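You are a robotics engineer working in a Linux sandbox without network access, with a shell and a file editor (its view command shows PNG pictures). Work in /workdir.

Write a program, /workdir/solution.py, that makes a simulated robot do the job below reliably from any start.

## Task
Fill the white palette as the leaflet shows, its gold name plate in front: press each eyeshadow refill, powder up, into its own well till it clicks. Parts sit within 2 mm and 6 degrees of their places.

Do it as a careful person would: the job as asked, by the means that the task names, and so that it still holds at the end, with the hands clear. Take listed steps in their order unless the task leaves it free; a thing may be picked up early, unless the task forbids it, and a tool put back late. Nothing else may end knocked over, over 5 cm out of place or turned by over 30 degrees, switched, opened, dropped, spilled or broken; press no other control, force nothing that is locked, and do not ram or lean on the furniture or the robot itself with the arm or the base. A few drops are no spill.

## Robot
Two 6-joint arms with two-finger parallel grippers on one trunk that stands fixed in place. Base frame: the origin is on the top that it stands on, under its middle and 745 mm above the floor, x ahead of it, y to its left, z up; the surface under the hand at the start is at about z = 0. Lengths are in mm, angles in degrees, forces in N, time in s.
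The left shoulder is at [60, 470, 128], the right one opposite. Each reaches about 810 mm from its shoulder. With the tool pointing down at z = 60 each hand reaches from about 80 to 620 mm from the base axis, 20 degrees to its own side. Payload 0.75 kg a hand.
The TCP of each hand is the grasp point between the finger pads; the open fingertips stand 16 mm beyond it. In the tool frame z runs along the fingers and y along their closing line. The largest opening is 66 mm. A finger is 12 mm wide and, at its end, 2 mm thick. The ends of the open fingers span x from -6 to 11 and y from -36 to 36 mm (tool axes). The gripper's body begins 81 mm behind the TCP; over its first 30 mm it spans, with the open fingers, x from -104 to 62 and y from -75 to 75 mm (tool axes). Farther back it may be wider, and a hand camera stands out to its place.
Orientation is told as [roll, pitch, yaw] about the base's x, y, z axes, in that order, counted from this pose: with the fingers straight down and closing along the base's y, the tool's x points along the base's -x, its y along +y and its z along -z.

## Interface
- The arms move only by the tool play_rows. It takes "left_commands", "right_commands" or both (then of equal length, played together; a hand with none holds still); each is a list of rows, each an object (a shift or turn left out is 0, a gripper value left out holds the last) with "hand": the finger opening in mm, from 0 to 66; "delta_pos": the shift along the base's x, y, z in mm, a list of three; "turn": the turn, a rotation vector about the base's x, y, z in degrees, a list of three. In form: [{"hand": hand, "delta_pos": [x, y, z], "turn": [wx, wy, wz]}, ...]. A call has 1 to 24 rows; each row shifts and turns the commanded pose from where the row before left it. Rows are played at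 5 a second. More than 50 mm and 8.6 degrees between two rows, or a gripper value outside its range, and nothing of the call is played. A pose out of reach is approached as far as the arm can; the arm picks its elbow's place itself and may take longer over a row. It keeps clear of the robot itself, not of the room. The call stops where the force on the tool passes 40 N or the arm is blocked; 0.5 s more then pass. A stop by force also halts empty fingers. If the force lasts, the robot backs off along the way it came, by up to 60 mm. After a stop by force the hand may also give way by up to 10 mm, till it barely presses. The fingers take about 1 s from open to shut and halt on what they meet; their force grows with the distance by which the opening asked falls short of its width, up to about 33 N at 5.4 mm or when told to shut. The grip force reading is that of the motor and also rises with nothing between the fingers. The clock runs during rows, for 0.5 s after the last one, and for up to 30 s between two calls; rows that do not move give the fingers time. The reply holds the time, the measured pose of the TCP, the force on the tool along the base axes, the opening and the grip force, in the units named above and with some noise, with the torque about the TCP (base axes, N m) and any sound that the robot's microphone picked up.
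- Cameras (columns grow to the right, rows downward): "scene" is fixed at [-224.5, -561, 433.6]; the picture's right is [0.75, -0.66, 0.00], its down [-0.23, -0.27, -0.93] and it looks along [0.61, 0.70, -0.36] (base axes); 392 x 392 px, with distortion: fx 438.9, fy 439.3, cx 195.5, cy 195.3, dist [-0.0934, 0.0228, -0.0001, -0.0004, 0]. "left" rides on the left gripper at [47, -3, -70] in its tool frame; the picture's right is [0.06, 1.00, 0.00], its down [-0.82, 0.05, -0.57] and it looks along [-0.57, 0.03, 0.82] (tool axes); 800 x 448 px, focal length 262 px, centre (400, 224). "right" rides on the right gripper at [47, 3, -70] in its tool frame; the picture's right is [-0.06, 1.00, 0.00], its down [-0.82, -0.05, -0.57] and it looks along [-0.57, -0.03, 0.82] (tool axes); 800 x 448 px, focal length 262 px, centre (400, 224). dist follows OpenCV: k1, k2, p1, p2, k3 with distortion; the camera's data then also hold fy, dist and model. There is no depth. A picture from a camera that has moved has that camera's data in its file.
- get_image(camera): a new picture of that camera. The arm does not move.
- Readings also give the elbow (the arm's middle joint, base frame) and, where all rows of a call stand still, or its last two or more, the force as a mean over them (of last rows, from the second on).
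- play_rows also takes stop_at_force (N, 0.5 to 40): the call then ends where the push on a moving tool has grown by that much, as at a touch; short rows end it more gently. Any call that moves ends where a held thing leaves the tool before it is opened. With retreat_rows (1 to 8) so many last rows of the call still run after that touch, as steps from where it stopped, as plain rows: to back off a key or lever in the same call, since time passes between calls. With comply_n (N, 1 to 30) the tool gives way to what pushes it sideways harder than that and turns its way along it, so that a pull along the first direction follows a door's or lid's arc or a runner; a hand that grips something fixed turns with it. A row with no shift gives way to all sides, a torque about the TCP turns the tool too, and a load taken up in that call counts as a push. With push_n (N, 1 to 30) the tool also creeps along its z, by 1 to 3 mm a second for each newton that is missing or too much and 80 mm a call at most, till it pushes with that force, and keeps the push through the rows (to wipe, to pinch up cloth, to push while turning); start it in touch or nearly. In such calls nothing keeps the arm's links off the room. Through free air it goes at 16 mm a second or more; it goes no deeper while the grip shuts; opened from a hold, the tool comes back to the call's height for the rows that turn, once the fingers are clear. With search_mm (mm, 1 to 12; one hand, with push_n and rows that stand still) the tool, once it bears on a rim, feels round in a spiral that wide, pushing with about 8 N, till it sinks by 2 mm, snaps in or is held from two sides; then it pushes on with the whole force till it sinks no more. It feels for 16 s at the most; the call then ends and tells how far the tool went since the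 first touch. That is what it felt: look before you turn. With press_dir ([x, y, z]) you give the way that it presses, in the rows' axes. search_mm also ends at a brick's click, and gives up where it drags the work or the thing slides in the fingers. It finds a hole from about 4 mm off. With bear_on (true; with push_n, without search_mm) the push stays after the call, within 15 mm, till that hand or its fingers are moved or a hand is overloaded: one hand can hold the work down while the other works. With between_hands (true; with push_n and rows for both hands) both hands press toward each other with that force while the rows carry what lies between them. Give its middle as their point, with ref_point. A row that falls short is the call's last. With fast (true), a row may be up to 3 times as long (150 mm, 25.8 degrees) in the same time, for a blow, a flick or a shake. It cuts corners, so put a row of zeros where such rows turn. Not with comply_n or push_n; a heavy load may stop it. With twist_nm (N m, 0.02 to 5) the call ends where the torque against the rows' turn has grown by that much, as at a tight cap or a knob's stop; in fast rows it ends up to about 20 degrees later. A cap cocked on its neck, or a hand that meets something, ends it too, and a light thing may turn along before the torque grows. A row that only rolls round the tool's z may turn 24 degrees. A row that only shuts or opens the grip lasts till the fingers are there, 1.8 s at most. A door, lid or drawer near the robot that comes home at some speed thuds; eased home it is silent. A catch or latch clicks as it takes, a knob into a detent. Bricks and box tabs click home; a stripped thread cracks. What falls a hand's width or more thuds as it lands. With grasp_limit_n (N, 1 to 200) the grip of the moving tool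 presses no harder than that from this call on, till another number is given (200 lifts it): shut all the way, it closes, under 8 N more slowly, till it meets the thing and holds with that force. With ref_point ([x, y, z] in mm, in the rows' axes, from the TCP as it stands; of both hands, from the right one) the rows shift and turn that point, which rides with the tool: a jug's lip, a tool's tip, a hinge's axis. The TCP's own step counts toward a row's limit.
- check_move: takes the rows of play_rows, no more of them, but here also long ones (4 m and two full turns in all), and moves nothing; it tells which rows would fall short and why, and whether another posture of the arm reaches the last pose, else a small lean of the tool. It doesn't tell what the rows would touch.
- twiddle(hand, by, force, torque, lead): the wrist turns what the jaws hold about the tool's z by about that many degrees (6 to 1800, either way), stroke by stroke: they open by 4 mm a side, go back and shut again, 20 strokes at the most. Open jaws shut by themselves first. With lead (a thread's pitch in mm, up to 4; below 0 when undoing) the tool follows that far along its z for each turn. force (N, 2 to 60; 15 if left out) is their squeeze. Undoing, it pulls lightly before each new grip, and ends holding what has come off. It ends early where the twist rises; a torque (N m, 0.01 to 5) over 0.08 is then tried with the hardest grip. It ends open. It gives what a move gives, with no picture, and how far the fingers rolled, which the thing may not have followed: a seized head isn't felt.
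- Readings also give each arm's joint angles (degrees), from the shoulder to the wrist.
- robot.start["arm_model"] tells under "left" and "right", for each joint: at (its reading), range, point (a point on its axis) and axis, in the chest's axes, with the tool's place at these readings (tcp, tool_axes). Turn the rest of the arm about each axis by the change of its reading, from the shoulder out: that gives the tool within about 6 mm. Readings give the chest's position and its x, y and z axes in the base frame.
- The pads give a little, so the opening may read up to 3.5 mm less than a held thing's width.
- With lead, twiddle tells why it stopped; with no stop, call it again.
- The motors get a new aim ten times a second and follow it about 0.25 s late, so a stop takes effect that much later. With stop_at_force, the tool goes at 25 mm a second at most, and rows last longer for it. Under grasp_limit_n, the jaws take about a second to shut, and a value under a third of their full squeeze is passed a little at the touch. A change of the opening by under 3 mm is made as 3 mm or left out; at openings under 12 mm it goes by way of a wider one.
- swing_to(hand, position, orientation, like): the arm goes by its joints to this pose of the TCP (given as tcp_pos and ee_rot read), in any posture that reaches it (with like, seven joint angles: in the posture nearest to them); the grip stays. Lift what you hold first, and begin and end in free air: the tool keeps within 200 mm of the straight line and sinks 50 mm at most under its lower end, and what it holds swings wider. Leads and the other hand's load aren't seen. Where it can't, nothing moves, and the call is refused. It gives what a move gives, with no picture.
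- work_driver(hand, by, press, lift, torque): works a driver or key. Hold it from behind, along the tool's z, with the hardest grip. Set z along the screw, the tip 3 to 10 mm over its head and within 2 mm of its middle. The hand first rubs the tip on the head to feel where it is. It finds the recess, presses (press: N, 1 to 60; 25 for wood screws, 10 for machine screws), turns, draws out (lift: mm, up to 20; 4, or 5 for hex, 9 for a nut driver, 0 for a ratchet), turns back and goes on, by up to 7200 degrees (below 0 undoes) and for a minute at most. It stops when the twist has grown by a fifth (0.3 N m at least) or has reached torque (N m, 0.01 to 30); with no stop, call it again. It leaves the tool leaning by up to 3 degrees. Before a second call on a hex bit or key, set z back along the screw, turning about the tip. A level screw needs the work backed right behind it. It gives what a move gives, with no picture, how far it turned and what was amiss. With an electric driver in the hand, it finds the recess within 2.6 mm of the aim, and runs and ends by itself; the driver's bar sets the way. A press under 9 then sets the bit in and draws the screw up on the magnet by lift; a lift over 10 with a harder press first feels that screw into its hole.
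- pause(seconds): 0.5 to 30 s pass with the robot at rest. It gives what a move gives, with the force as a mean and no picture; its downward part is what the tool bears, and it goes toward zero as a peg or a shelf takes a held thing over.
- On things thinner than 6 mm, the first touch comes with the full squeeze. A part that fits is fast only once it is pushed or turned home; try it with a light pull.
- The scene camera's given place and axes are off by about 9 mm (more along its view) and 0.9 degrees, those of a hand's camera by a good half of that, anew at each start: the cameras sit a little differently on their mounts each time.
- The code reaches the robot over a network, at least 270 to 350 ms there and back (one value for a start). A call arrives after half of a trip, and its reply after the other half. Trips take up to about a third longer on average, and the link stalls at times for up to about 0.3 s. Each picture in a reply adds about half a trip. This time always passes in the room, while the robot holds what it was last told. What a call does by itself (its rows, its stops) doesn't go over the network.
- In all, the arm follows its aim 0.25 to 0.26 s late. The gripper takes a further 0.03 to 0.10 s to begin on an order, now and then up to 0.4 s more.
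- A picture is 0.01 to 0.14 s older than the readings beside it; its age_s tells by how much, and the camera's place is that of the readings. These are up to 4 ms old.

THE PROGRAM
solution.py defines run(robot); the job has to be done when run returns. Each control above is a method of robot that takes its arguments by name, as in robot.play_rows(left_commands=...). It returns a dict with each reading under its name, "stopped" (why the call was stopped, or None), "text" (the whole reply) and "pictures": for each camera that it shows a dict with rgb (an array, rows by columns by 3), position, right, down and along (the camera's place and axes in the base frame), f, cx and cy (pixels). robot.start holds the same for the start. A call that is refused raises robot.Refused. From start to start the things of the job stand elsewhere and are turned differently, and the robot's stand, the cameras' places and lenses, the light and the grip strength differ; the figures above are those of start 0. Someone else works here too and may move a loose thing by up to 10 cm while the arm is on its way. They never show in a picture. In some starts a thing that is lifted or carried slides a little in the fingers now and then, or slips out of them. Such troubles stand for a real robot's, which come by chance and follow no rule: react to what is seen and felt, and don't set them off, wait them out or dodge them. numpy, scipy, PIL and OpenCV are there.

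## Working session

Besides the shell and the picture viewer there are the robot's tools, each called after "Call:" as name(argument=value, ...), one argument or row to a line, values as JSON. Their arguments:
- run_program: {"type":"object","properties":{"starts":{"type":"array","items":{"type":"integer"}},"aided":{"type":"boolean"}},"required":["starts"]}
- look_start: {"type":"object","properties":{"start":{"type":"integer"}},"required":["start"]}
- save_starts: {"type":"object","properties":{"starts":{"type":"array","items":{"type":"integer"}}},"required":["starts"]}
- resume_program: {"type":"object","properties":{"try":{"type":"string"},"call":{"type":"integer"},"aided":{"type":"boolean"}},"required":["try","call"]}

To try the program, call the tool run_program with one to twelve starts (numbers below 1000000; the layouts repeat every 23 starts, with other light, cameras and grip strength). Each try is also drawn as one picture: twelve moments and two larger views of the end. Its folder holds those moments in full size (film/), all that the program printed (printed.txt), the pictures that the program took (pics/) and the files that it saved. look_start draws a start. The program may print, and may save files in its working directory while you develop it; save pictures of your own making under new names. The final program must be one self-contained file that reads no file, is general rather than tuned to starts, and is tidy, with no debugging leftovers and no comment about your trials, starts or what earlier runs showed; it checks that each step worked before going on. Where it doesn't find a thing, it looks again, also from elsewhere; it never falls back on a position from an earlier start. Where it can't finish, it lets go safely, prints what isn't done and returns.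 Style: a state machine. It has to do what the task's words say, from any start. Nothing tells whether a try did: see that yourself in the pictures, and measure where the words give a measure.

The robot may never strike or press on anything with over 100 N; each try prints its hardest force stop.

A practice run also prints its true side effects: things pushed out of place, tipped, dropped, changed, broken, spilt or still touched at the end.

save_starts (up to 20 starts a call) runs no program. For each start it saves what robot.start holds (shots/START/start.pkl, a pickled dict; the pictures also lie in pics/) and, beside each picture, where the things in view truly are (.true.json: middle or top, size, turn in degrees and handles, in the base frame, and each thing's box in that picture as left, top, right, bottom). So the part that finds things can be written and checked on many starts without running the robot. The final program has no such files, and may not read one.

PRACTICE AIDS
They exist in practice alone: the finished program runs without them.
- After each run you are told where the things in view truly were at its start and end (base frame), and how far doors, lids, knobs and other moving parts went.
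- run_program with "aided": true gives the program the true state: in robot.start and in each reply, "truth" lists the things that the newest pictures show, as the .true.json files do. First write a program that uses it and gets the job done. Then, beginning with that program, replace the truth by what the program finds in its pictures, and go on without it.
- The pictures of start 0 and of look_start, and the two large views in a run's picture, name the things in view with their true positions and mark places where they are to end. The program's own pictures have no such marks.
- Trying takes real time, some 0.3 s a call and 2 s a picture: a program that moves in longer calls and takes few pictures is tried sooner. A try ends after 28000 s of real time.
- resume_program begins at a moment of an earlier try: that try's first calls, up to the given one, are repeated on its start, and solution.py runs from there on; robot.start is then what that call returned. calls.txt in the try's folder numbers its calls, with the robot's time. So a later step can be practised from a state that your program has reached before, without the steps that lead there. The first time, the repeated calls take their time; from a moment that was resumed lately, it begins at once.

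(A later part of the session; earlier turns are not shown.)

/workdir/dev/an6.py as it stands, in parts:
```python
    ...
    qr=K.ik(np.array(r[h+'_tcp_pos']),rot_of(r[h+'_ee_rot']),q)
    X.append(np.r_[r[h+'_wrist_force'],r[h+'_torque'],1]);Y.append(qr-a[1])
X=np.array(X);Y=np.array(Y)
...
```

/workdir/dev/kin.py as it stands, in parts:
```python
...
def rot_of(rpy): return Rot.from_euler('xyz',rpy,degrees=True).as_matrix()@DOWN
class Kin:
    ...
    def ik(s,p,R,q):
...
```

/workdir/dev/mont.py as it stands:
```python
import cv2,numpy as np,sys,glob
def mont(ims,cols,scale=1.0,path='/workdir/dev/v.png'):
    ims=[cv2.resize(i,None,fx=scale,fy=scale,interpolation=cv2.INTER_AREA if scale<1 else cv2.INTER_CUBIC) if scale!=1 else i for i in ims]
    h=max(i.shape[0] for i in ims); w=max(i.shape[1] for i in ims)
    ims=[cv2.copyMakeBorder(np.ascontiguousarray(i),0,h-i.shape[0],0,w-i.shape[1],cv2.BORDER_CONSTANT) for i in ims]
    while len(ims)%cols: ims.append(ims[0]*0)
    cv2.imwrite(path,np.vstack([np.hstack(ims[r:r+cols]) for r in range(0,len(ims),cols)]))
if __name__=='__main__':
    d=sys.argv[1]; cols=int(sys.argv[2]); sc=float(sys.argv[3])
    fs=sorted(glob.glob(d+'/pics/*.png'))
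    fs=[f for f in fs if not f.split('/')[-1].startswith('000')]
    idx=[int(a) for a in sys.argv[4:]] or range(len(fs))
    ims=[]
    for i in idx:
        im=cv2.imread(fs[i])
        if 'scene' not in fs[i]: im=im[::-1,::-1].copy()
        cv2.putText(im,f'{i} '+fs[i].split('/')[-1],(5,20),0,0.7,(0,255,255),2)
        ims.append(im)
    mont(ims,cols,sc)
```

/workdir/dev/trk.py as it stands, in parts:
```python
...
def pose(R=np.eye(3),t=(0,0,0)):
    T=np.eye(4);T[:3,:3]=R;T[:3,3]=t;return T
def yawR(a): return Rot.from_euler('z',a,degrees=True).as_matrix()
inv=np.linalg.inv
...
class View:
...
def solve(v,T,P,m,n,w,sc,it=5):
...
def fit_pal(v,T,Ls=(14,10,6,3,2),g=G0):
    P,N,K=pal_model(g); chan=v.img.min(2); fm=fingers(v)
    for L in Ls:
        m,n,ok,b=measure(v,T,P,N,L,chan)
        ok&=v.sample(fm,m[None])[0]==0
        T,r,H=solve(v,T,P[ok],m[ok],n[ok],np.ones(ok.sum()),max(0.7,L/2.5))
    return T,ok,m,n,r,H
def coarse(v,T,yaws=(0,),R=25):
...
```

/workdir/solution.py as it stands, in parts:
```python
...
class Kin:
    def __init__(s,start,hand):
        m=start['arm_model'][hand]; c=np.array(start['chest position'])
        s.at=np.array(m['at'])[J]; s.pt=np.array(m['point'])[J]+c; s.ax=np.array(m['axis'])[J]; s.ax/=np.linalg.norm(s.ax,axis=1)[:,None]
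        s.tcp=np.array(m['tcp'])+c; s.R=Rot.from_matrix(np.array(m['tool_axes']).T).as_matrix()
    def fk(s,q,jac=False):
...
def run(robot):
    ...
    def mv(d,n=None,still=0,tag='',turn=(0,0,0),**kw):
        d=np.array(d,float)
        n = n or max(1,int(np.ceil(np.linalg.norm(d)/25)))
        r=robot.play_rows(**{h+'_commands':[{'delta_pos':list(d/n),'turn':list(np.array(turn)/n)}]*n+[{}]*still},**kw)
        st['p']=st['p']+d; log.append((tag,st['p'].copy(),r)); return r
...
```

View /workdir/dev/v.png

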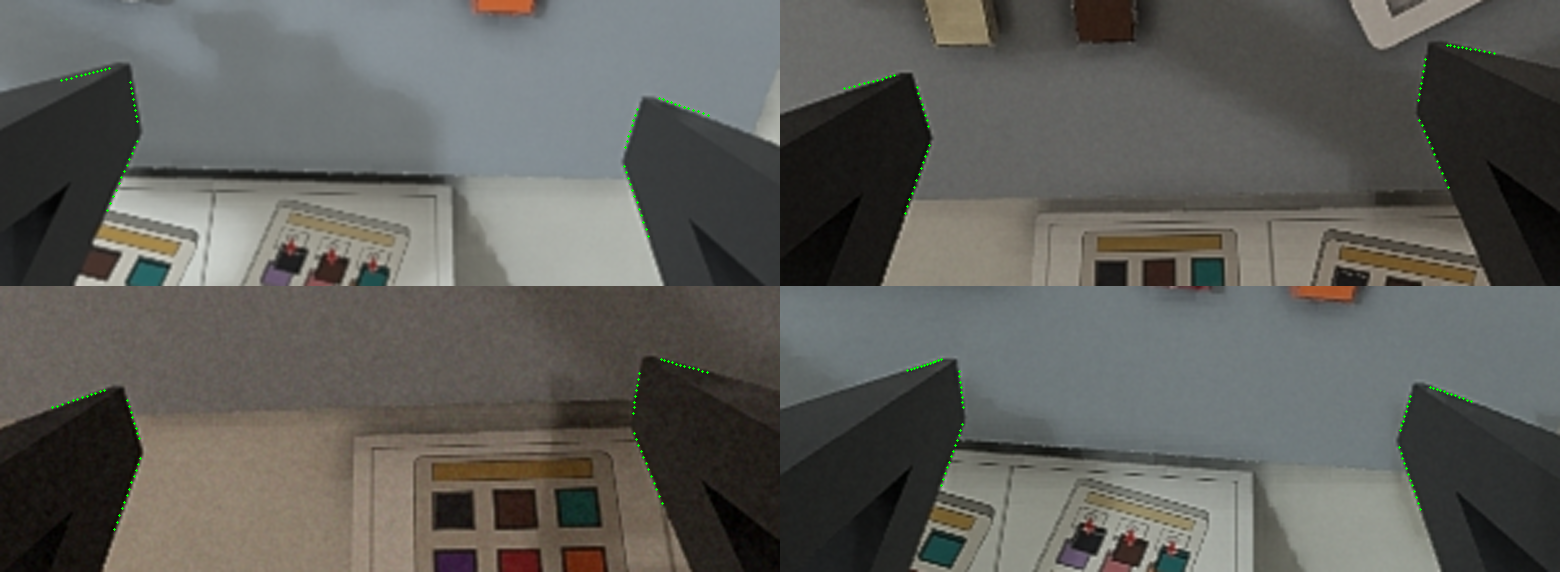

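```bash
cd /workdir/dev; cat > an8.py <<'EOF'
import pickle,sys,numpy as np
from trk import *
from kin import *
from scipy.optimize import least_squares
np.set_printoptions(precision=2,suppress=True,linewidth=170)
log=pickle.load(open('../runs/005_start7/log.pkl','rb'))
TP=pose(yawR(-90),[297,10,25]); s=log[0][2]
for h,t0 in (('left',[-3.3,2.7,3.8]),('right',[3.2,-2.1,1.6])):
    K=Kin(s,h);D=[]
    for k,a,r in log[1:]:
        if k=='mv': last=r;continue
        if a!=h: continue
        v=View(r['pictures'][a])
        if abs(v.T[1,3])>200: continue
        T=coarse(v,inv(v.T)@TP,(-4,0,4)); T,ok,m,n,res,H=fit_pal(v,T)
        Tt=pose(rot_of(last[h+'_ee_rot']),last[h+'_tcp_pos'])
        if not D: X=inv(View(s['pictures'][h]).T)@pose(rot_of(s[h+'_ee_rot']),s[h+'_tcp_pos'])
        Tt=v.T@X
        q=K.ik(Tt[:3,3],Tt[:3,:3],np.array(last[h+'_joint angles'])[J])
        D.append((q,TP@inv(T)@X@pose(t=t0),ok.sum()))
        print(h,Tt[:3,3],D[-1][1][:3,3]-Tt[:3,3],'dq',K.ik(D[-1][1][:3,3],D[-1][1][:3,:3],q)-q,ok.sum())
EOF
python3 an8.py
```

```text
left [229.16  12.88 200.13] [-2.29 -4.04  0.47] dq [ 0.6  -0.1   0.07 -0.47 -0.96  2.09] 618
left [229.5   11.4  142.86] [-2.57 -4.16  0.27] dq [ 0.63 -0.08  0.08 -0.45 -0.97  2.14] 596
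left [247.26  10.44 105.35] [-2.56 -4.44  0.55] dq [ 0.66 -0.02 -0.07 -0.49 -0.81  2.19] 570
left [273.99  12.39  71.53] [-2.43 -4.27  0.08] dq [ 0.66 -0.09  0.14 -0.54 -0.99  2.17] 534
left [237.72  13.74  54.19] [-2.41 -4.45  0.19] dq [ 0.64  0.02 -0.09 -0.49 -0.82  2.18] 504
left [239.37 -25.92  70.55] [-2.66 -4.3   0.43] dq [ 0.6  -0.08  0.07 -0.46 -0.97  2.12] 490
left [307.23  43.47  54.81] [-2.02 -4.21  0.13] dq [ 0.65 -0.15  0.22 -0.53 -1.03  2.19] 362
left [309.45 -26.17  70.17] [-2.37 -4.2   0.02] dq [ 0.59 -0.19  0.35 -0.51 -1.11  2.1 ] 400
left [241.93 167.68  95.23] [-1.83 -4.15 -0.21] dq [ 0.86 -0.1   0.16 -0.52 -1.01  2.43] 301
left [243.02 168.74  67.36] [-1.89 -4.51 -0.14] dq [ 0.9  -0.06  0.13 -0.54 -1.04  2.46] 217
left [242.49 202.03 193.72] [-1.6  -3.88  0.27] dq [ 0.98 -0.17  0.12 -0.6  -0.87  2.54] 495
right [227.1    8.14 199.77] [-2.52  1.47  0.61] dq [-0.31 -1.14  1.84  1.64 -1.95  0.14] 617
right [227.39   9.17 135.31] [-2.76  1.2   0.56] dq [-0.32 -1.07  1.72  1.67 -1.95  0.06] 594
right [245.74   9.57 106.85] [-2.4   1.4   0.54] dq [-0.33 -0.93  1.52  1.66 -1.84  0.04] 572
right [276.4    6.14  75.27] [-2.43  1.46  0.79] dq [-0.32 -0.94  1.52  1.68 -1.8   0.05] 500
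right [239.8    4.78  53.02] [-2.58  1.26  0.77] dq [-0.32 -0.91  1.45  1.68 -1.76  0.03] 503
right [236.79 -33.59  56.2 ] [-2.56  1.3   0.59] dq [-0.31 -0.79  1.21  1.64 -1.62  0.04] 447
right [306.41  36.53  71.12] [-1.78  1.37  0.82] dq [-0.38 -1.35  2.4   1.72 -2.28  0.01] 358
right [305.19 -34.52  52.44] [-2.15  1.22  0.89] dq [-0.37 -0.88  1.36  1.69 -1.62 -0.04] 323
right [ 243.14 -146.61   94.97] [-3.02  1.41  0.48] dq [-0.37 -0.77  0.95  1.78 -1.32 -0.09] 252
right [ 243.1  -146.36   68.55] [-2.72  1.23  0.37] dq [-0.36 -0.76  1.01  1.77 -1.44 -0.12] 209
right [ 243.68 -145.46  190.84] [-3.35  1.74 -0.02] dq [-0.31 -0.8   1.01  1.67 -1.39  0.06] 375
```

```bash
cd /workdir/dev; cat > core.py <<'EOF'
import numpy as np
import cv2
from scipy.ndimage import gaussian_filter1d
from scipy.spatial.transform import Rotation as Rot

inv = np.linalg.inv
norm = np.linalg.norm
DOWN = np.diag([-1.0, 1.0, -1.0])
JOINTS = [0, 1, 3, 4, 5, 6]
PALETTE_TOP = 25.0
BOARD_TOP = 9.0
REFILL_TOP = 22.0
TIP = np.array([3.2, 0.0, 16.0])

def pose(R=np.eye(3), t=(0, 0, 0)):
    T = np.eye(4)
    T[:3, :3], T[:3, 3] = R, t
    return T

def turn(v):
    return Rot.from_rotvec(v, degrees=True).as_matrix()

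def turn_of(R):
    return Rot.from_matrix(R).as_rotvec(degrees=True)

def yawed(a):
    return turn([0, 0, a])

def yaw_of(T):
    return np.degrees(np.arctan2(T[1, 0], T[0, 0]))

def wrap(a, period=360.0):
    return (a + period / 2) % period - period / 2

def apply(T, P):
    return np.asarray(P, float) @ T[:3, :3].T + T[:3, 3]

def unit(v):
    return v / np.maximum(norm(v, axis=-1, keepdims=True), 1e-9)


class View:
    def __init__(self, pic):
        self.rgb = np.asarray(pic['rgb'])
        self.img = self.rgb.astype(np.float32)
        self.f = pic['f']
        self.c = np.array([pic['cx'], pic['cy']]) - 0.5
        axes = np.array([pic['right'], pic['down'], pic['along']]).T
        self.read = pose(Rot.from_matrix(axes).as_matrix(), pic['position'])
        self.cam = self.read
        self.size = np.array(self.rgb.shape[1::-1])

    def pixel(self, Q):
        return Q[..., :2] / np.maximum(Q[..., 2:], 1.0) * self.f + self.c

    def project(self, T, P):
        return self.pixel(apply(T, P))

    def inside(self, uv, margin=4):
        return ((uv > margin) & (uv < self.size - 1 - margin)).all(-1)

def sample(img, uv):
    uv = np.asarray(uv, np.float32)
    flat = uv.reshape(-1, 2)
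    pad = -len(flat) % 512
    grid = np.concatenate([flat, np.zeros((pad, 2), np.float32)]).reshape(-1, 512, 2)
    out = cv2.remap(img, grid, None, cv2.INTER_LINEAR, borderMode=cv2.BORDER_REPLICATE)
    return out.reshape(-1, *img.shape[2:])[:len(flat)].reshape(*uv.shape[:-1], *img.shape[2:])


class Edges:
    """Points on a model's edges, each with the edge's direction and the way out of its face."""
    def __init__(self, P, along, out):
        self.P, self.along, self.out = (np.array(a, float).reshape(-1, 3) for a in (P, along, out))

    def __getitem__(self, k):
        return Edges(self.P[k], self.along[k], self.out[k])

    def __add__(self, o):
        return Edges(*(np.vstack(a) for a in ((self.P, o.P), (self.along, o.along), (self.out, o.out))))

    def frame(self, view, T):
        uv = view.project(T, self.P)
        t = unit(view.project(T, self.P + 0.1 * self.along) - uv)
        n = np.c_[t[:, 1], -t[:, 0]]
        n *= np.sign(np.sum(n * (view.project(T, self.P + 0.1 * self.out) - uv), 1))[:, None]
        return uv, t, n

def line(a, b, out, step):
    a, b = np.array(a, float), np.array(b, float)
    n = int(norm(b - a) / step) + 1
    return Edges(np.linspace(a, b, n), [unit(b - a)] * n, [out] * n)

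def rectangle(x, y, hx, hy, z, step, trim, sign=1):
    return (line([x - hx + trim, y - hy, z], [x + hx - trim, y - hy, z], [0, -sign, 0], step)
            + line([x - hx + trim, y + hy, z], [x + hx - trim, y + hy, z], [0, sign, 0], step)
            + line([x - hx, y - hy + trim, z], [x - hx, y + hy - trim, z], [-sign, 0, 0], step)
            + line([x + hx, y - hy + trim, z], [x + hx, y + hy - trim, z], [sign, 0, 0], step))

def slopes(img, uv, t, n, reach, width=2):
    s = np.arange(-reach - 3, reach + 3.01, 0.5)
    across = uv[:, None] + n[:, None] * s[:, None]
    profile = np.mean([sample(img, across + t[:, None] * k) for k in range(-width, width + 1)], 0)
    return s, 2 * gaussian_filter1d(profile, 1.4, axis=1, order=1)

def peaks(g):
    p = (g >= np.roll(g, 1, 1)) & (g > np.roll(g, -1, 1)) & (g > 0)
    p[:, :6] = p[:, -6:] = False
    return p

def peak_place(s, g, k):
    k = np.clip(k, 1, len(s) - 2)
    i = np.arange(len(g))
    a, b, c = g[i, k - 1], g[i, k], g[i, k + 1]
    return s[k] + np.clip(0.25 * (a - c) / np.minimum(a - 2 * b + c, -1e-9), -0.5, 0.5), b

def falling_edges(view, img, edges, T, reach, least):
    uv, t, n = edges.frame(view, T)
    s, g = slopes(img, uv, t, n, reach)
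    g = -g
    score = g * np.exp(-0.5 * (s / reach) ** 2) * peaks(g)
    off, height = peak_place(s, g, score.argmax(1))
    ok = view.inside(uv) & (apply(T, edges.P)[:, 2] > 20) & (score.max(1) > 0) & (height > least)
    return uv + n * off[:, None], n, ok

def fit_pose(view, T, P, seen, n, scale, prior, slack, noise=0.5):
    """Robust least squares for the pose T (thing in camera); slack: how far it may lie from prior (mm, degrees)."""
    hold = noise ** 2 / np.r_[slack[:3], np.radians(slack[3:])] ** 2
    for _ in range(5):
        Q = apply(T, P)
        r = np.sum((view.pixel(Q) - seen) * n, 1)
        d = (np.c_[n, -np.sum(n * Q[:, :2], 1) / Q[:, 2]] * view.f / Q[:, 2:]) @ T[:3, :3]
        J = np.c_[d, np.cross(P, d)]
        w = 1 / (1 + (r / scale) ** 2) ** 2
        D = inv(prior) @ T
        H = J.T @ (J * w[:, None]) + np.diag(hold)
        x = -np.linalg.solve(H, J.T @ (w * r) + hold * np.r_[D[:3, 3], np.radians(turn_of(D[:3, :3]))])
        T = T @ pose(turn(np.degrees(x[3:])), x[:3])
    return T, np.sum((view.project(T, P) - seen) * n, 1), inv(H) * noise ** 2

# ---- fingers
def finger_edges(opening):
    e = Edges([], [], [])
    for s in (-1, 1):
        y = s * opening / 2
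        e += line([0.3, y, 16], [6.2, y, 16], [0, s, 0], 0.8)
        e += line([-1.88, y, 14.5], [-4.0, y, 2], [0, s, 0], 1.1)
        e += line([8.6, y + s * 1.8, 14.5], [12.97, y + s * 1.8, 2], [-1, 0, 0], 1.1)
    return e

def find_fingers(view, nominal, opening):
    edges = finger_edges(opening)
    img = np.log(view.img.max(2) + 20)
    soft = cv2.GaussianBlur(img, (0, 0), 1.5)
    shifts = np.stack(np.meshgrid(*[np.arange(-20, 20.1, 1.25)] * 3), -1).reshape(-1, 3)
    few = edges[::2]
    n = few.frame(view, nominal)[2]
    uv = view.project(nominal, few.P + shifts[:, None])
    dark = sample(soft, uv + 2.5 * n)
    score = np.minimum(sample(soft, uv - 2.5 * n) - dark, 0.4).mean(1) - 0.3 * dark.mean(1)
    T = nominal @ pose(t=shifts[score.argmax()])
    for reach in (4, 3, 2):
        seen, n, ok = falling_edges(view, img, edges, T, reach, 0.02)
        T, r, _ = fit_pose(view, T, edges.P[ok], seen[ok], n[ok], 0.8, nominal, [20, 20, 20, 0.15, 0.15, 0.15])
    return T, np.sum(abs(r) < 0.8) / len(edges.P)

# ---- palette
WELL, PITCH = 30.8, 46.0
WELLS = [np.array([i * PITCH, 8 + j * PITCH, 0.0]) for j in (1, 0, -1) for i in (-1, 0, 1)]

def palette_edges(filled=()):
    e = rectangle(0, 0, 75, 83, 0, 4, 12) + rectangle(0, -69.5, 60, 7.5, 0.1, 3, 2, -1)
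    for k, w in enumerate(WELLS):
        if k not in filled:
            e += rectangle(w[0], w[1], WELL / 2, WELL / 2, 0, 2.5, 2.5, -1)
    return e

def finger_mask(view, tool, opening):
    mask = np.zeros(view.rgb.shape[:2], np.uint8)
    for s in (-1, 1):
        y = opening / 2
        P = np.array([[-2, y, 16], [8.3, y, 16], [8.3, y + 2, 16], [-2, y + 2, 16],
                      [-12, y, -40], [-12, y + 34, -40], [22, y + 26, -22], [22, y, -22], [22, y + 34, -45]]) * [1, s, 1]
        cv2.fillConvexPoly(mask, cv2.convexHull(view.project(tool, P).round().astype(np.int32)), 1)
    return mask

def box_mask(view, T, mask, height=13):
    P = np.array([[x, y, z] for x in (-15, 15) for y in (-15, 15) for z in (0, -height)])
    if apply(T, P)[:, 2].min() > 10:
        cv2.fillConvexPoly(mask, cv2.convexHull(view.project(T, P).round().astype(np.int32)), 1)
    return mask

def fit_palette(view, T, hidden, filled=(), reaches=(10, 6, 3, 2)):
    edges = palette_edges(filled)
    img = view.img.min(2)
    prior = T
    for reach in reaches:
        mask = hidden.copy()
        for k in filled:
            box_mask(view, T @ pose(t=WELLS[k] + [0, 0, 5]), mask, 5)
        mask = cv2.dilate(mask, np.ones((9, 9), np.uint8))
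        uv = view.project(T, edges.P)
        visible = view.inside(uv) & (sample(mask, uv) == 0)
        seen, n, ok = falling_edges(view, img, edges, T, reach, 2.0)
        ok &= visible
        T, r, cov = fit_pose(view, T, edges.P[ok], seen[ok], n[ok], max(0.7, reach / 2.5), prior, [30, 30, 10, 3, 3, 10])
    return T, int(np.sum(abs(r) < 0.7)), int(visible.sum()), cov

def edge_search(view, T, edges, hidden, radius, step, yaws, heights=(0,)):
    img = cv2.GaussianBlur(view.img.min(2), (0, 0), 2.0)
    g = np.dstack([cv2.Sobel(img, -1, 1, 0), cv2.Sobel(img, -1, 0, 1)])
    g *= (1 - cv2.dilate(hidden, np.ones((9, 9), np.uint8)))[..., None] / (norm(g, axis=2, keepdims=True) + 30)
    g[:2] = g[-2:] = g[:, :2] = g[:, -2:] = 0
    span = np.arange(-radius, radius + 0.1, step)
    shifts = np.stack(np.meshgrid(span, span, heights), -1).reshape(-1, 3)
    best = (-np.inf, T)
    for a in yaws:
        Ta = T @ pose(yawed(a))
        n = edges.frame(view, Ta)[2]
        score = -np.einsum('kij,ij->k', sample(g, view.project(Ta, edges.P + shifts[:, None])), n)
        if score.max() > best[0]:
            best = (score.max(), Ta @ pose(t=shifts[score.argmax()]))
    return best[1]


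class Kinematics:
    def __init__(self, start, side):
        m = start['arm_model'][side]
        chest = pose(np.array(start['chest axes']).T, start['chest position'])
        self.at = np.array(m['at'])[JOINTS]
        self.range = np.array(m['range'])[JOINTS]
        self.points = apply(chest, np.array(m['point'])[JOINTS])
        self.axes = unit(np.array(m['axis'])[JOINTS]) @ chest[:3, :3].T
        self.tool = chest @ pose(Rot.from_matrix(np.array(m['tool_axes']).T).as_matrix(), m['tcp'])

    def forward(self, q):
        T, axes, points = np.eye(4), [], []
        for axis, point, angle in zip(self.axes, self.points, q - self.at):
            axes.append(T[:3, :3] @ axis)
            points.append(apply(T, point))
            R = turn(axis * angle)
            T = T @ pose(R, point - R @ point)
        T = T @ self.tool
        return T, np.vstack([np.radians(np.cross(axes, T[:3, 3] - points)).T, np.transpose(axes)])

    def inverse(self, goal, q):
        q = np.array(q, float)
        for _ in range(40):
            T, J = self.forward(q)
            e = difference(goal, T)
            if abs(e).max() < 1e-3:
                break
            step = np.linalg.solve(J.T @ J + 1e-4 * np.eye(6), J.T @ e)
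            q += step * min(1, 15 / abs(step).max())
        return q

def difference(goal, T):
    return np.r_[goal[:3, 3] - T[:3, 3], turn_of(goal[:3, :3] @ T[:3, :3].T)]


class Arm:
    BAND = np.array([0.17, 1.4, 0.32, 0.22, 0.3, 0.25])

    def __init__(self, robot, side):
        self.robot, self.side = robot, side
        self.kin = Kinematics(robot.start, side)
        self.tilt = np.eye(3)
        self.shift = np.zeros(3)
        self.take(robot.start)
        self.aim = self.q.copy()
        self.sag = np.zeros(6)
        self.nominal = inv(View(robot.start['pictures'][side]).read) @ self.read
        self.tool = self.nominal
        self.trace = []

    def take(self, reply):
        s = self.side
        self.reply = reply
        self.read = pose(Rot.from_euler('xyz', reply[s + '_ee_rot'], degrees=True).as_matrix() @ DOWN, reply[s + '_tcp_pos'])
        self.q = self.kin.inverse(self.read, np.array(reply[s + '_joint angles'])[JOINTS])
        self.opening = reply[s + '_opening']
        self.force = np.array(reply[s + '_wrist_force'])

    def true(self, read):
        return pose(self.tilt @ read[:3, :3], read[:3, 3] + self.shift)

    def as_read(self, T):
        return pose(self.tilt.T @ T[:3, :3], T[:3, 3] - self.shift)

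    @property
    def now(self):
        return self.true(self.read)

    def look(self):
        view = View(self.robot.get_image(camera=self.side)['pictures'][self.side])
        view.hand = self.true(view.read @ self.nominal)
        view.cam = view.hand @ inv(self.tool)
        return view

    def play(self, rows, **options):
        reply = self.robot.play_rows(**{self.side + '_commands': rows}, **options)
        self.take(reply)
        return reply

    def rows_to(self, aim, step=30.0, least=1):
        d = difference(self.kin.forward(aim)[0], self.kin.forward(self.aim)[0])
        n = int(min(20, max(least, np.ceil(max(norm(d[:3]) / step, norm(d[3:]) / 7)))))
        self.aim = np.array(aim)
        return [{'delta_pos': (d[:3] / n).tolist(), 'turn': (d[3:] / n).tolist()} for _ in range(n)]

    def drive(self, q, way, opening=None, still=0, step=30.0, least=1, learn=True, **options):
        q0, a0 = self.q, self.aim
        rows = self.rows_to(q - self.sag + way * self.BAND, step, least) + [{} for _ in range(still)]
        if opening is not None:
            rows[0]['hand'] = float(opening)
        reply = self.play(rows, **options)
        lag = self.q - self.aim
        if learn:
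            slid = (self.q - q0) * way > 0.15
            self.sag = np.where(slid, lag + way * self.BAND, np.clip(self.sag, lag - self.BAND, lag + self.BAND))
        self.trace.append((q0, a0, q, way, self.q, self.aim, self.sag, self.force))
        return reply

    def move(self, goal, opening=None, **options):
        goal = self.as_read(goal)
        q = self.kin.inverse(goal, self.q)
        d = difference(goal, self.read)
        part = min(1.0, 30 / max(norm(d[:3]), 3 * norm(d[3:]), 1e-6))
        way = np.clip(np.linalg.solve(self.kin.forward(q)[1], d * part) / 0.15, -1, 1)
        return self.drive(q, way, opening, **options)

    def trim(self, goal, weights=(1, 1, 0.7, 0.5, 0.5, 1), **options):
        e = difference(self.as_read(goal), self.read)
        J = self.kin.forward(self.q)[1] * np.array(weights)[:, None]
        e = e * weights
        best = None
        for m in range(32):
            use = [j for j, bit in zip((0, 2, 3, 4, 5), range(5)) if m >> bit & 1]
            dq = np.zeros(6)
            if use:
                dq[use] = np.linalg.lstsq(J[:, use], e, rcond=None)[0]
            cost = np.sum((J @ dq - e) ** 2) + np.sum(np.array([0.1, 0, 0.15, 0.07, 0.07, 0.04])[use])
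            if best is None or cost < best[0]:
                best = (cost, dq)
        return self.drive(self.q + best[1], np.sign(best[1]), **options)

    def level(self, view, seen):
        """Correct the readings' tilt and height by the palette, which lies flat."""
        P = view.cam @ seen
        axis = np.cross(P[:3, 2], [0, 0, 1])
        self.tilt = turn(np.degrees(axis)) @ self.tilt
        hand = view.read @ self.nominal
        self.shift[2] += PALETTE_TOP - (self.true(hand) @ inv(self.tool) @ seen)[2, 3]
        view.hand = self.true(hand)
        view.cam = view.hand @ inv(self.tool)

def hand_at(point, yaw, lean=(0, 0, 0)):
    R = turn(lean) @ yawed(yaw) @ DOWN
    return pose(R, np.asarray(point, float) - R @ TIP)
EOF
cat > exp1.py <<'EOF'
import pickle
np.set_printoptions(precision=2,suppress=True,linewidth=200)
def run(robot):
    s=robot.start; tr={t['name'].split()[0]:t for t in s['truth']}
    L=Arm(robot,'left'); A=Arm(robot,'right'); views=[]
    L.move(hand_at([300,300,200],0))
    A.tool,qual=find_fingers(View(s['pictures']['right']),A.nominal,66); print('fingers',difference(inv(A.nominal)@A.tool,np.eye(4)),qual)
    TP=pose(yawed(tr['white']['yaw']),[*tr['white']['centre'][:2],25]); filled=[]
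    def see(tag,P=None,held=None):
        v=A.look(); hid=finger_mask(v,A.tool,A.opening)
        if held is not None: box_mask(v,A.tool@held,hid)
        views.append((tag,v.rgb,v.read,v.cam,A.tool,A.opening))
        if P is None: return v
        T=edge_search(v,inv(v.cam)@P,palette_edges(filled)[::3],hid,16,2,(-4,0,4))
        T,n,m,cov=fit_palette(v,T,hid,filled); A.level(v,T); P=v.cam@T
        print(tag,'pal',P[:3,3],round(yaw_of(P),2),n,m,turn_of(A.tilt),A.shift); return v,P
    def settle(G,n=4,tol=0.4):
        for k in range(n):
            e=difference(G,A.now); print('   e',e,A.force)
            if norm(e[:2])<tol and abs(e[2])<0.8 and abs(e[5])<0.5: return
            A.trim(G)
        print('   e',difference(G,A.now),A.force)
    A.move(hand_at([240,-20,140],0)); v,P=see('survey',TP)
    A.shift[:2]+=TP[:2,3]-P[:2,3]; P=TP
    for name,k,off in (('gold',2,[0,0]),('cream',0,[0,0]),('purple',5,[1.0,0]),('brown',7,[0,2.0])):
        c=np.array(tr[name]['centre'],float); c[2]=22
        A.move(hand_at(c+[0,0,70],0),44); A.move(hand_at(c+[0,0,25],0)); v=see('hover '+name)
        now=[t for t in robot.get_image(camera='right')['truth'] if t['name'].startswith(name)][0]; c[:2]=now['centre'][:2]
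        G=hand_at(c+[0,0,-5],0)
        A.move(hand_at(c+[0,0,10],0)); print('  e',difference(hand_at(c+[0,0,10],0),A.now))
        A.move(G,least=3); settle(G); v=see('pre '+name)
        r=A.drive(A.q,np.zeros(6),0,still=2); print(A.opening,r['right_gripper_force'],difference(G,A.now))
        v=see('grip '+name)
        held=inv(A.now)@pose(np.eye(3),c); held[1,3]=0; print('held',held[:3,3])
        A.move(hand_at(c+[0,0,45],0))
        w=apply(P,WELLS[k])
        A.move(hand_at(w+[0,0,45],0)); v,P=see('over',P,held)
        def goal(h): 
            w=apply(P,WELLS[k])+[*off,13+h]; R=yawed(yaw_of(P)+90)@DOWN
            return pose(R,w-R@held[:3,3])
        A.move(goal(15)); A.move(goal(5),least=3); v,P=see('near',P,held); settle(goal(3)); v,P=see('near2',P,held)
        print('   e',difference(goal(0),A.now))
        for i in range(14):
            r=A.play([{'delta_pos':[0,0,-1.0 if i<5 else -2.5]}]*2); A.aim=A.kin.inverse(pose(t=[0,0,-2 if i<5 else -5])@A.kin.forward(A.aim)[0],A.aim)
            print('   push',i,difference(goal(0),A.now),A.force,A.opening,r['stopped'],[l for l in r['text'].split('\n') if 'click' in l or 'sound' in l], [k for k in r if 'sound' in k])
            if r['stopped'] or A.force[2]>22: break
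        v=see('pushed')
        A.drive(A.q,np.zeros(6),None,learn=False,least=3); A.drive(A.q,np.zeros(6),38,still=2)
        A.move(hand_at(w+[0,0,50],0)); filled.append(k); v,P=see('after',P)
    A.move(hand_at([260,-100,150],0))
    pickle.dump((views,A.trace),open('log.pkl','wb'))
EOF
cat core.py exp1.py > ../solution.py
```

```text
(no output)
```

Call:
run_program(
  starts=[8],
  aided=true,
)

```text
start 8: the program ran to its end; ended at 215 s after 161 calls; force stops 11, the hardest at 46 N; side effects: none; picture: runs/008_start8/film.png
truly, at the start (base frame, mm): white refill palette middle [297.0, 60.0, 17.0], turned -90.0 degrees; cream eyeshadow refill middle [365.0, -165.0, 16.0], turned -90.0 degrees; pink eyeshadow refill middle [245.0, 215.0, 16.0], turned -90.0 degrees; gold eyeshadow refill middle [245.0, -95.0, 16.0], turned -90.0 degrees; orange eyeshadow refill middle [365.0, 285.0, 16.0], turned -90.0 degrees; red eyeshadow refill middle [365.0, 215.0, 16.0], turned -90.0 degrees; purple eyeshadow refill middle [245.0, -165.0, 16.0], turned -90.0 degrees; teal eyeshadow refill middle [245.0, 285.0, 16.0], turned -90.0 degrees; brown eyeshadow refill middle [368.0, -84.0, 16.0], turned 178.0 degrees; black eyeshadow refill middle [305.0, 250.0, 16.0], turned -90.0 degrees; grey work board middle [325.0, 60.0, 5.0], turned -90.0 degrees; palette leaflet middle [592.0, 60.0, 133.0], turned -90.0 degrees
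truly, at the end (base frame, mm): white refill palette middle [261.0, 52.0, 17.0], turned -87.0 degrees; cream eyeshadow refill middle [111.0, -354.0, 15.0], turned -49.0 degrees; pink eyeshadow refill middle [234.0, 213.0, 16.0], turned -92.0 degrees; gold eyeshadow refill middle [316.0, 9.0, 26.0], turned -87.0 degrees; orange eyeshadow refill middle [356.0, 278.0, 16.0], turned -92.0 degrees; red eyeshadow refill middle [353.0, 208.0, 16.0], turned -93.0 degrees; purple eyeshadow refill middle [217.0, -166.0, 16.0], turned -92.0 degrees; teal eyeshadow refill middle [237.0, 283.0, 16.0], turned -92.0 degrees; brown eyeshadow refill middle [341.0, -90.0, 16.0], turned 177.0 degrees; black eyeshadow refill middle [295.0, 246.0, 16.0], turned -92.0 degrees; grey work board middle [306.0, 55.0, 5.0], turned -92.0 degrees; palette leaflet middle [592.0, 60.0, 133.0], turned -90.0 degrees
3] [-2.65  8.05  8.49]
  e [ 40.35 191.75 -44.09  61.4  -39.54 -12.  ]
   e [ 40.35 191.75 -59.39  61.78 -39.31 -12.08] [ 4.1  3.4 -4. ]
   e [ 38.25 196.15 -47.19  64.12 -41.6  -12.8 ] [1.  2.9 2.1]
   e [ 38.45 218.25 -47.69  62.37 -42.48 -12.27] [-7.4 -8.7  0.7]
   e [  39.65  382.65 -191.69   57.3   -31.73   16.71] [ 9.2  3.6 -3.2]
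   e [-148.85  280.75 -211.49  -47.71   48.13   -3.54] [1.1 0.8 5.7]
0.0 12.2 [-154.05  284.85 -214.99  -47.31   48.54   -3.92]
held [335.42   0.   176.54]
over pal [236.15 192.38  25.  ] -128.34 0 0 [-2.11 -5.12  0.03] [-2.65  8.05  8.49]
near pal [235.1  214.98  25.  ] -132.34 0 0 [-2.11 -5.12  0.03] [-2.65  8.05  8.49]
   e [ 170.8   177.33 -547.55  -92.3    77.67  -57.1 ] [-5.8 -1.6 -4.4]
   e [ 193.8   254.73 -519.55  -78.79   80.67    1.67] [ 2.4  1.1 -6.8]
   e [202.6  151.73 -91.65 -83.53 -42.62  31.47] [0.4 0.5 5.2]
   e [ 381.    169.13 -322.05  -77.26  -68.58   57.48] [ 1.6  0.2 -4. ]
   e [ 336.2   172.03 -291.35  -53.41  -54.49   65.64] [-5.7 -2.2 -9.1]
near2 pal [246.81 205.53  25.  ] -135.12 66 457 [ 0.27 -7.2  -0.12] [ -2.65   8.05 -24.9 ]
   e [ 337.91  152.13 -260.96  -57.38  -52.7    61.21]
   push 0 [ 338.21  152.23 -261.46  -57.47  -52.64   60.83] [-2.2  1.1  1.1] 0.0 None [] []
   push 1 [ 338.01  151.73 -259.06  -57.23  -52.6    60.8 ] [1.5 0.8 7.5] 0.0 None [] []
   push 2 [ 337.61  151.13 -256.36  -57.04  -52.62   60.79] [1.4 1.9 8.2] 0.0 None [] []
   push 3 [ 336.51  150.33 -253.96  -57.02  -52.64   61.09] [3.1 1.9 7.2] 0.0 None [] []
   push 4 [ 335.41  149.33 -250.96  -56.96  -52.6    61.23] [3.5 1.9 7.9] 0.0 None [] []
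   push 5 [ 334.11  147.53 -243.36  -56.46  -52.54   61.48] [4.7 4.6 9.3] 0.0 None [] []
   push 6 [ 334.11  147.33 -239.66  -56.59  -52.55   61.41] [3.9 6.9 7.6] 0.0 None [] []
   push 7 [ 333.51  147.23 -233.56  -56.66  -52.44   61.71] [6.6 4.3 8. ] 0.0 None [] []
   push 8 [ 334.21  146.73 -228.46  -56.46  -52.54   61.48] [4.9 5.5 8. ] 0.0 None [] []
   push 9 [ 334.91  147.93 -223.86  -56.46  -52.54   61.48] [4.6 5.3 8.3] 0.0 None [] []
   push 10 [ 334.11  147.13 -219.06  -56.54  -52.5    61.4 ] [5.8 4.8 9.2] 0.0 None [] []
   push 11 [ 334.21  147.23 -213.56  -56.53  -52.51   61.56] [5.1 4.7 8.3] 0.0 None [] []
   push 12 [ 334.21  147.33 -208.26  -56.53  -52.51   61.56] [6.4 5.2 8.6] 0.0 None [] []
   push 13 [ 334.11  147.33 -203.86  -56.59  -52.47   61.63] [6.7 4.6 7.9] 0.0 None [] []
after pal [248.45 228.11  25.  ] -139.12 0 0 [ 0.27 -7.2  -0.12] [ -2.65   8.05 -24.91]
```

```bash
cd /workdir; head -50 runs/008_start8/printed.txt | cut -c1-150; python3 dev/mont.py runs/008_start8 3 0.66 1 3 4 6 7 8
```

```text
fingers [-3.09 -1.07 -3.68  0.1  -0.04 -0.13] 1.0
survey pal [299.65  51.95  25.  ] -92.76 484 488 [-0.72 -3.62  0.  ] [0.   0.   0.84]
  e [-1.25  1.35  0.36  0.11  0.02  0.22]
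   e [ 1.35 -1.05  0.46  0.12  0.02  0.02] [1.6 0.8 5. ]
   e [-0.35  0.35  0.56  0.11  0.02  0.12] [ 0.1  1.9 -3.3]
   e [ 0.15  0.15  0.46  0.11 -0.18  0.22] [ 1.7  4.  -0.9]
29.2 23.9 [ 0.35 -0.05  0.16  0.1  -0.08  0.32]
held [ 2.83  0.   10.85]
over pal [297.46  65.71  25.  ] -92.63 203 206 [-1.29 -3.56  0.02] [-2.65  8.05 -0.41]
near pal [297.22  65.62  25.  ] -92.73 187 189 [-1.32 -3.59  0.02] [-2.65  8.05 -0.43]
   e [-0.95 -2.08 -5.63 -0.34  0.06 -0.11] [ 9.8 15.7  2.5]
   e [-0.35  0.62  1.87  0.36 -0.07 -0.11] [ 7.6 12.5  3.1]
   e [ 0.65  0.02  1.97  0.15 -0.26 -0.1 ] [-4.4 -4.9 -2.6]
   e [-0.25  0.22 -1.23  0.35 -0.17 -0.11] [ -8.9 -13.3  -3.2]
   e [ 0.55 -0.08  1.77  0.14 -0.36 -0.1 ] [ 6.8 10.9  2.8]
near2 pal [297.51  65.69  25.  ] -92.82 178 178 [-1.28 -3.58  0.02] [-2.65  8.05 -0.74]
   e [ 0.77 -0.1  -0.91  0.1  -0.37 -0.19]
   push 0 [ 0.57 -0.5  -0.71 -0.1  -0.26 -0.19] [-7.7 -9.9 -1.1] 29.2 None [] []
   push 1 [ 0.37 -0.5  -0.61 -0.1  -0.26 -0.19] [2.1 3.1 2.7] 29.2 None [] []
   push 2 [ 0.37  0.    1.39 -0.   -0.37 -0.19] [-4.9 -7.5  0.5] 29.2 None [] []
   push 3 [-0.13 -0.4   1.69 -0.19 -0.16 -0.2 ] [ 8.9 11.9  7.9] 29.2 None [] []
   push 4 [-0.53 -0.6   1.99 -0.28 -0.16 -0.3 ] [ 7.8 10.9  8.9] 29.2 None [] []
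   push 5 [-0.53 -0.5   2.19 -0.58  0.06 -0.2 ] [ 9.3 13.9 13.6] 29.2 None [] []
   push 6 [-0.83 -0.7   2.19 -0.78  0.17 -0.2 ] [ 6.9 10.8 18.2] 29.2 None [] []
   push 7 [-1.03 -0.8   2.29 -1.07  0.39 -0.11] [ 5.7  6.7 21.1] 29.2 None [] []
   push 8 [-1.33 -0.9   2.59 -1.27  0.5  -0.11] [ 4.1  3.6 24.8] 29.2 None [] []
after pal [297.57  66.08  25.  ] -92.26 211 221 [-1.26 -3.49  0.02] [-2.65  8.05 -0.6 ]
  e [ 0.55  1.15  1.7   0.26  0.09 -0.08]
   e [ 0.65  0.25 -0.1   0.06 -0.11  0.02] [1.8 1.1 4.2]
   e [ 1.25  0.05  1.6  -0.04 -0.11  0.02] [-0.3 -0.4 -2.1]
   e [ 1.25  0.35  0.6  -0.01 -0.12 -0.48] [-4.4 -3.6 -4.3]
   e [-0.15  0.35 -0.4   0.07  0.09 -0.18] [ 0.3  0.1 -2.4]
28.9 23.7 [-0.55 -0.05 -0.9  -0.04  0.19 -0.08]
held [ 3.79  0.   11.89]
over pal [296.4   64.59  25.  ] -91.88 228 228 [-0.88 -3.62  0.01] [-2.65  8.05 -0.13]
near pal [279.28  68.4   25.  ] -94.17 106 181 [-1.13 -3.48  0.01] [-2.65  8.05  0.84]
   e [ 53.71 135.63   8.65  -2.75   2.35  -2.65] [11.5 20.7 18.6]
   e [ 27.11  23.43 -30.55 -37.01  17.7   -1.98] [-4.7 -9.9  1.3]
   e [-11.39 -61.87 -30.25 -54.5   27.34  -5.31] [-8.2 -8.9  4.9]
   e [155.41 341.13 -68.95  27.64  -6.6   18.34] [ 5.1  9.8 -3.1]
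   e [ 211.51  438.63 -158.95   52.42  -20.9     9.83] [ 6.1 10.1 -1.9]
near2 pal [265.72  86.51  25.  ] -98.17 0 0 [-1.13 -3.48  0.01] [-2.65  8.05  0.84]
   e [ 200.71  452.39 -161.95   51.62  -22.7     6.16]
   push 0 [ 201.41  453.39 -161.65   51.89  -22.8     6.22] [5.8 9.3 1. ] 29.2 None [] []
   push 1 [ 201.71  454.19 -160.45   51.88  -22.85    6.08] [4.5 8.9 2.4] 29.2 None [] []
   push 2 [ 201.61  453.89 -159.35   51.62  -22.74    6.02] [4.2 7.5 3.5] 29.2 None [] []
   push 3 [ 201.71  454.09 -157.75   51.47  -22.57    6.  ] [3.7 5.6 2.1] 29.2 None [] []
   push 4 [ 201.91  454.59 -156.05   51.47  -22.57    6.  ] [3.2 5.5 3.9] 29.2 None [] []
   push 5 [ 202.71  455.39 -151.15   51.09  -22.48    6.05] [2.6 3.3 4. ] 29.2 None [] []
   push 6 [ 202.31  455.49 -147.35   50.67  -22.2     5.98] [0.9 1.  5.4] 29.2 None [] []
```

View /workdir/dev/v.png

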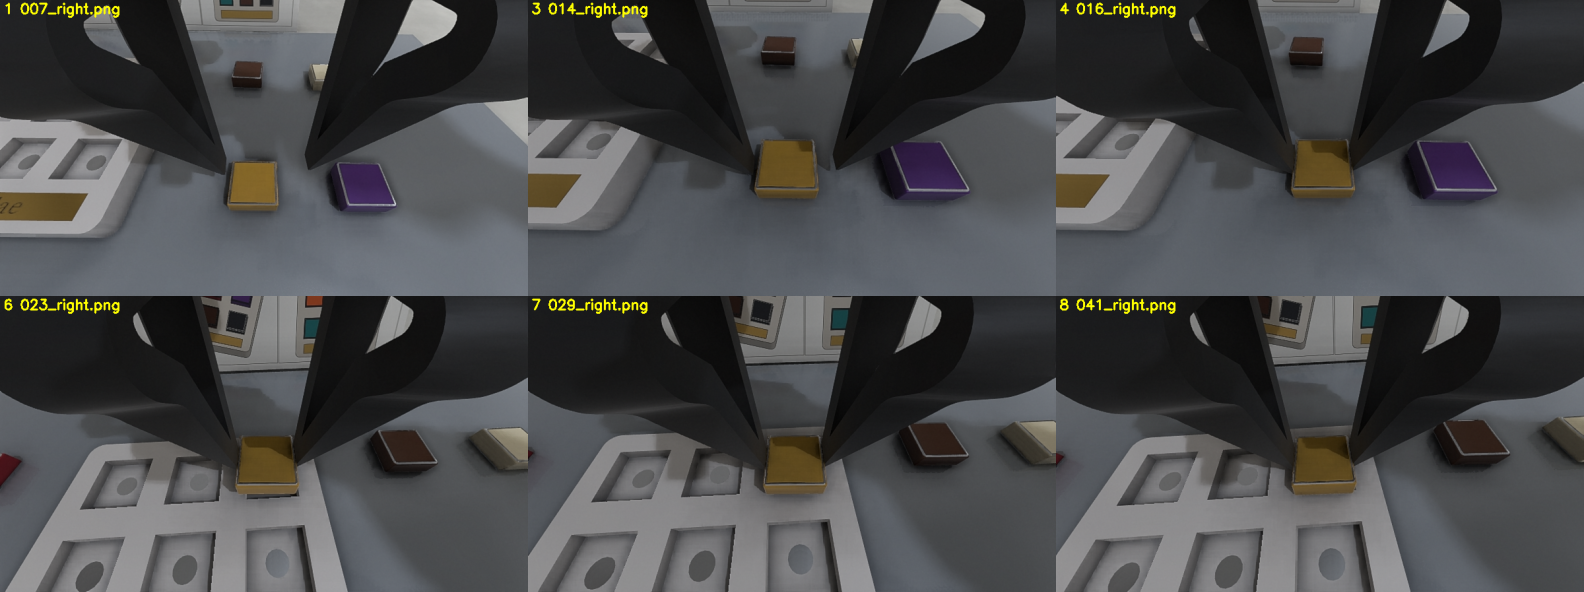

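```bash
cd /workdir/dev; python3 -c "
import pickle,numpy as np
np.set_printoptions(precision=1,suppress=True,linewidth=200)
views,tr=pickle.load(open('../runs/008_start8/log.pkl','rb'))
for i,(q0,a0,q,way,q1,a1,sag,f) in enumerate(tr[:36]):
    if i in range(0,8) or i>27: print(i,'goal',q,'way',way,'err',q1-q,'sag',sag)
"; sed -n 60,72p ../runs/008_start8/calls.txt
```

```text
0 goal [67.8 26.3 66.5  0.  87.2 67.8] way [ 1.  -1.   1.  -0.2 -1.   1. ] err [ 0.2 -0.1  0.1 -0.4  0.2  0.4] sag [ 0.2 -0.1  0.1 -0.2  0.2  0.4]
1 goal [60.8 14.7 94.1  3.7 72.4 59.6] way [-1. -1.  1.  1. -1. -1.] err [-0.  -0.9  0.2 -0.  -0.1 -0.3] sag [ 0.2 -1.   0.4 -0.2  0.1  0.1]
2 goal [60.8 17.9 98.5  3.9 64.7 59.1] way [ 0.   1.   1.   1.  -1.  -0.9] err [-0.2  0.2  0.6  0.3 -0.  -0.1] sag [ 0.1 -0.8  1.   0.1  0.  -0. ]
3 goal [60.8 19.2 99.7  4.  62.3 58.9] way [ 1.   1.   1.  -1.  -1.  -0.7] err [-0.2 -0.   0.1 -0.1  0.   0.1] sag [-0.1 -0.8  1.1  0.   0.  -0. ]
4 goal [ 60.8  20.6 100.8   4.1  59.8  58.7] way [ 1.  1.  1.  1. -1. -1.] err [ 0.3  0.1 -0.1 -0.1  0.1  0.3] sag [ 0.2 -0.7  1.  -0.1  0.1  0.3]
5 goal [ 60.9  20.8 100.6   4.   60.   58.8] way [-1.  0.  0.  0.  1. -1.] err [-0.1 -0.1  0.1 -0.  -0.1  0. ] sag [ 0.1 -0.7  1.  -0.1 -0.   0.4]
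6 goal [ 60.8  20.7 100.8   4.2  59.8  58.8] way [0. 0. 0. 1. 0. 0.] err [-0.   0.  -0.1  0.   0.1 -0. ] sag [ 0.1 -0.7  1.  -0.  -0.   0.4]
7 goal [ 60.8  20.8 100.7   4.2  60.   58.8] way [0. 0. 0. 0. 0. 0.] err [ 0.1 -0.   0.  -0.1 -0.   0.2] sag [ 0.1 -0.7  1.  -0.  -0.   0.4]
28 goal [ 61.2  70.    1.2   3.5 109.1  62.2] way [ 1. -1.  1. -1. -1. -1.] err [  0.2 -15.   27.7  -0.5 -14.5  -1. ] sag [  0.  -13.1  27.8  -0.2 -13.7  -0.4]
29 goal [ 61.3  72.9  -1.1   3.5 108.7  64.1] way [-0.4 -1.   1.  -1.  -1.  -1. ] err [  0.2 -26.6  52.9  -0.8 -26.8  -1.9] sag [  0.1 -39.6  80.6  -1.  -40.5  -1.8]
30 goal [61.3 62.5 21.8  3.3 96.4 63.4] way [-0.4  1.  -1.   1.   1.   1. ] err [ -0.2 -31.7  59.4  -0.  -31.3  -2. ] sag [  0.1 -71.3 140.1  -1.  -71.8  -3.8]
31 goal [63.6 30.8 80.3  3.3 25.8 64.9] way [ 1.  0. -1.  0. -1.  1.] err [ 0.1 -0.7  3.9  5.9 -0.4 -4.6] sag [  0.2 -71.3 143.9   4.7 -72.2  -8.4]
32 goal [64.  30.2 98.   9.2 -8.7 56.3] way [ 1.  0.  1.  0. -1. -1.] err [  0.   13.8 -28.   25.9  15.3 -24.6] sag [  0.2 -58.9 115.9  30.3 -56.9 -33. ]
33 goal [  60.6   44.    28.8 -512.5  109.2  586.3] way [-1.  0. -1. -1.  1.  1.] err [   0.3  -38.6   80.5  512.7  -15.  -503.5] sag [   0.5  -96.1  196.4  543.1  -71.9 -536.5]
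34 goal [66.3  5.4 86.   1.7 13.3 69.2] way [ 1.  0. -1.  1. -1. -1.] err [ -5.2  -9.   29.4  -1.  111.9   5. ] sag [  -4.6 -103.7  225.9  542.1   40.  -531.5]
35 goal [ 61.3  -0.7 121.8   0.6 114.8  74. ] way [0. 0. 0. 0. 0. 0.] err [-0.   2.5 -6.5 -0.  10.1 -0. ] sag [  -4.6 -103.7  225.9  542.1   40.  -531.5]
60 70.8 s play_rows
61 72.9 s play_rows
62 73.2 s get_image
63 74.6 s play_rows
64 75.9 s play_rows
65 77.1 s play_rows
66 78.3 s play_rows
67 79.6 s play_rows
68 80.8 s play_rows
69 82.0 s play_rows
70 83.2 s play_rows
71 84.5 s play_rows
72 85.7 s play_rows
```

```bash
cd /workdir/dev; python3 -c "
import pickle,numpy as np,cv2
from mont import mont
views,tr=pickle.load(open('../runs/008_start8/log.pkl','rb'))
print([v[0] for v in views[:16]])
mont([views[i][1][::-1,::-1,::-1][200:320,335:475] for i in (3,5,7,8,11,12)],3,3.7)
"
```

```text
['survey', 'hover gold', 'pre gold', 'grip gold', 'over', 'near', 'near2', 'pushed', 'after', 'hover cream', 'pre cream', 'grip cream', 'over', 'near', 'near2', 'pushed']
```

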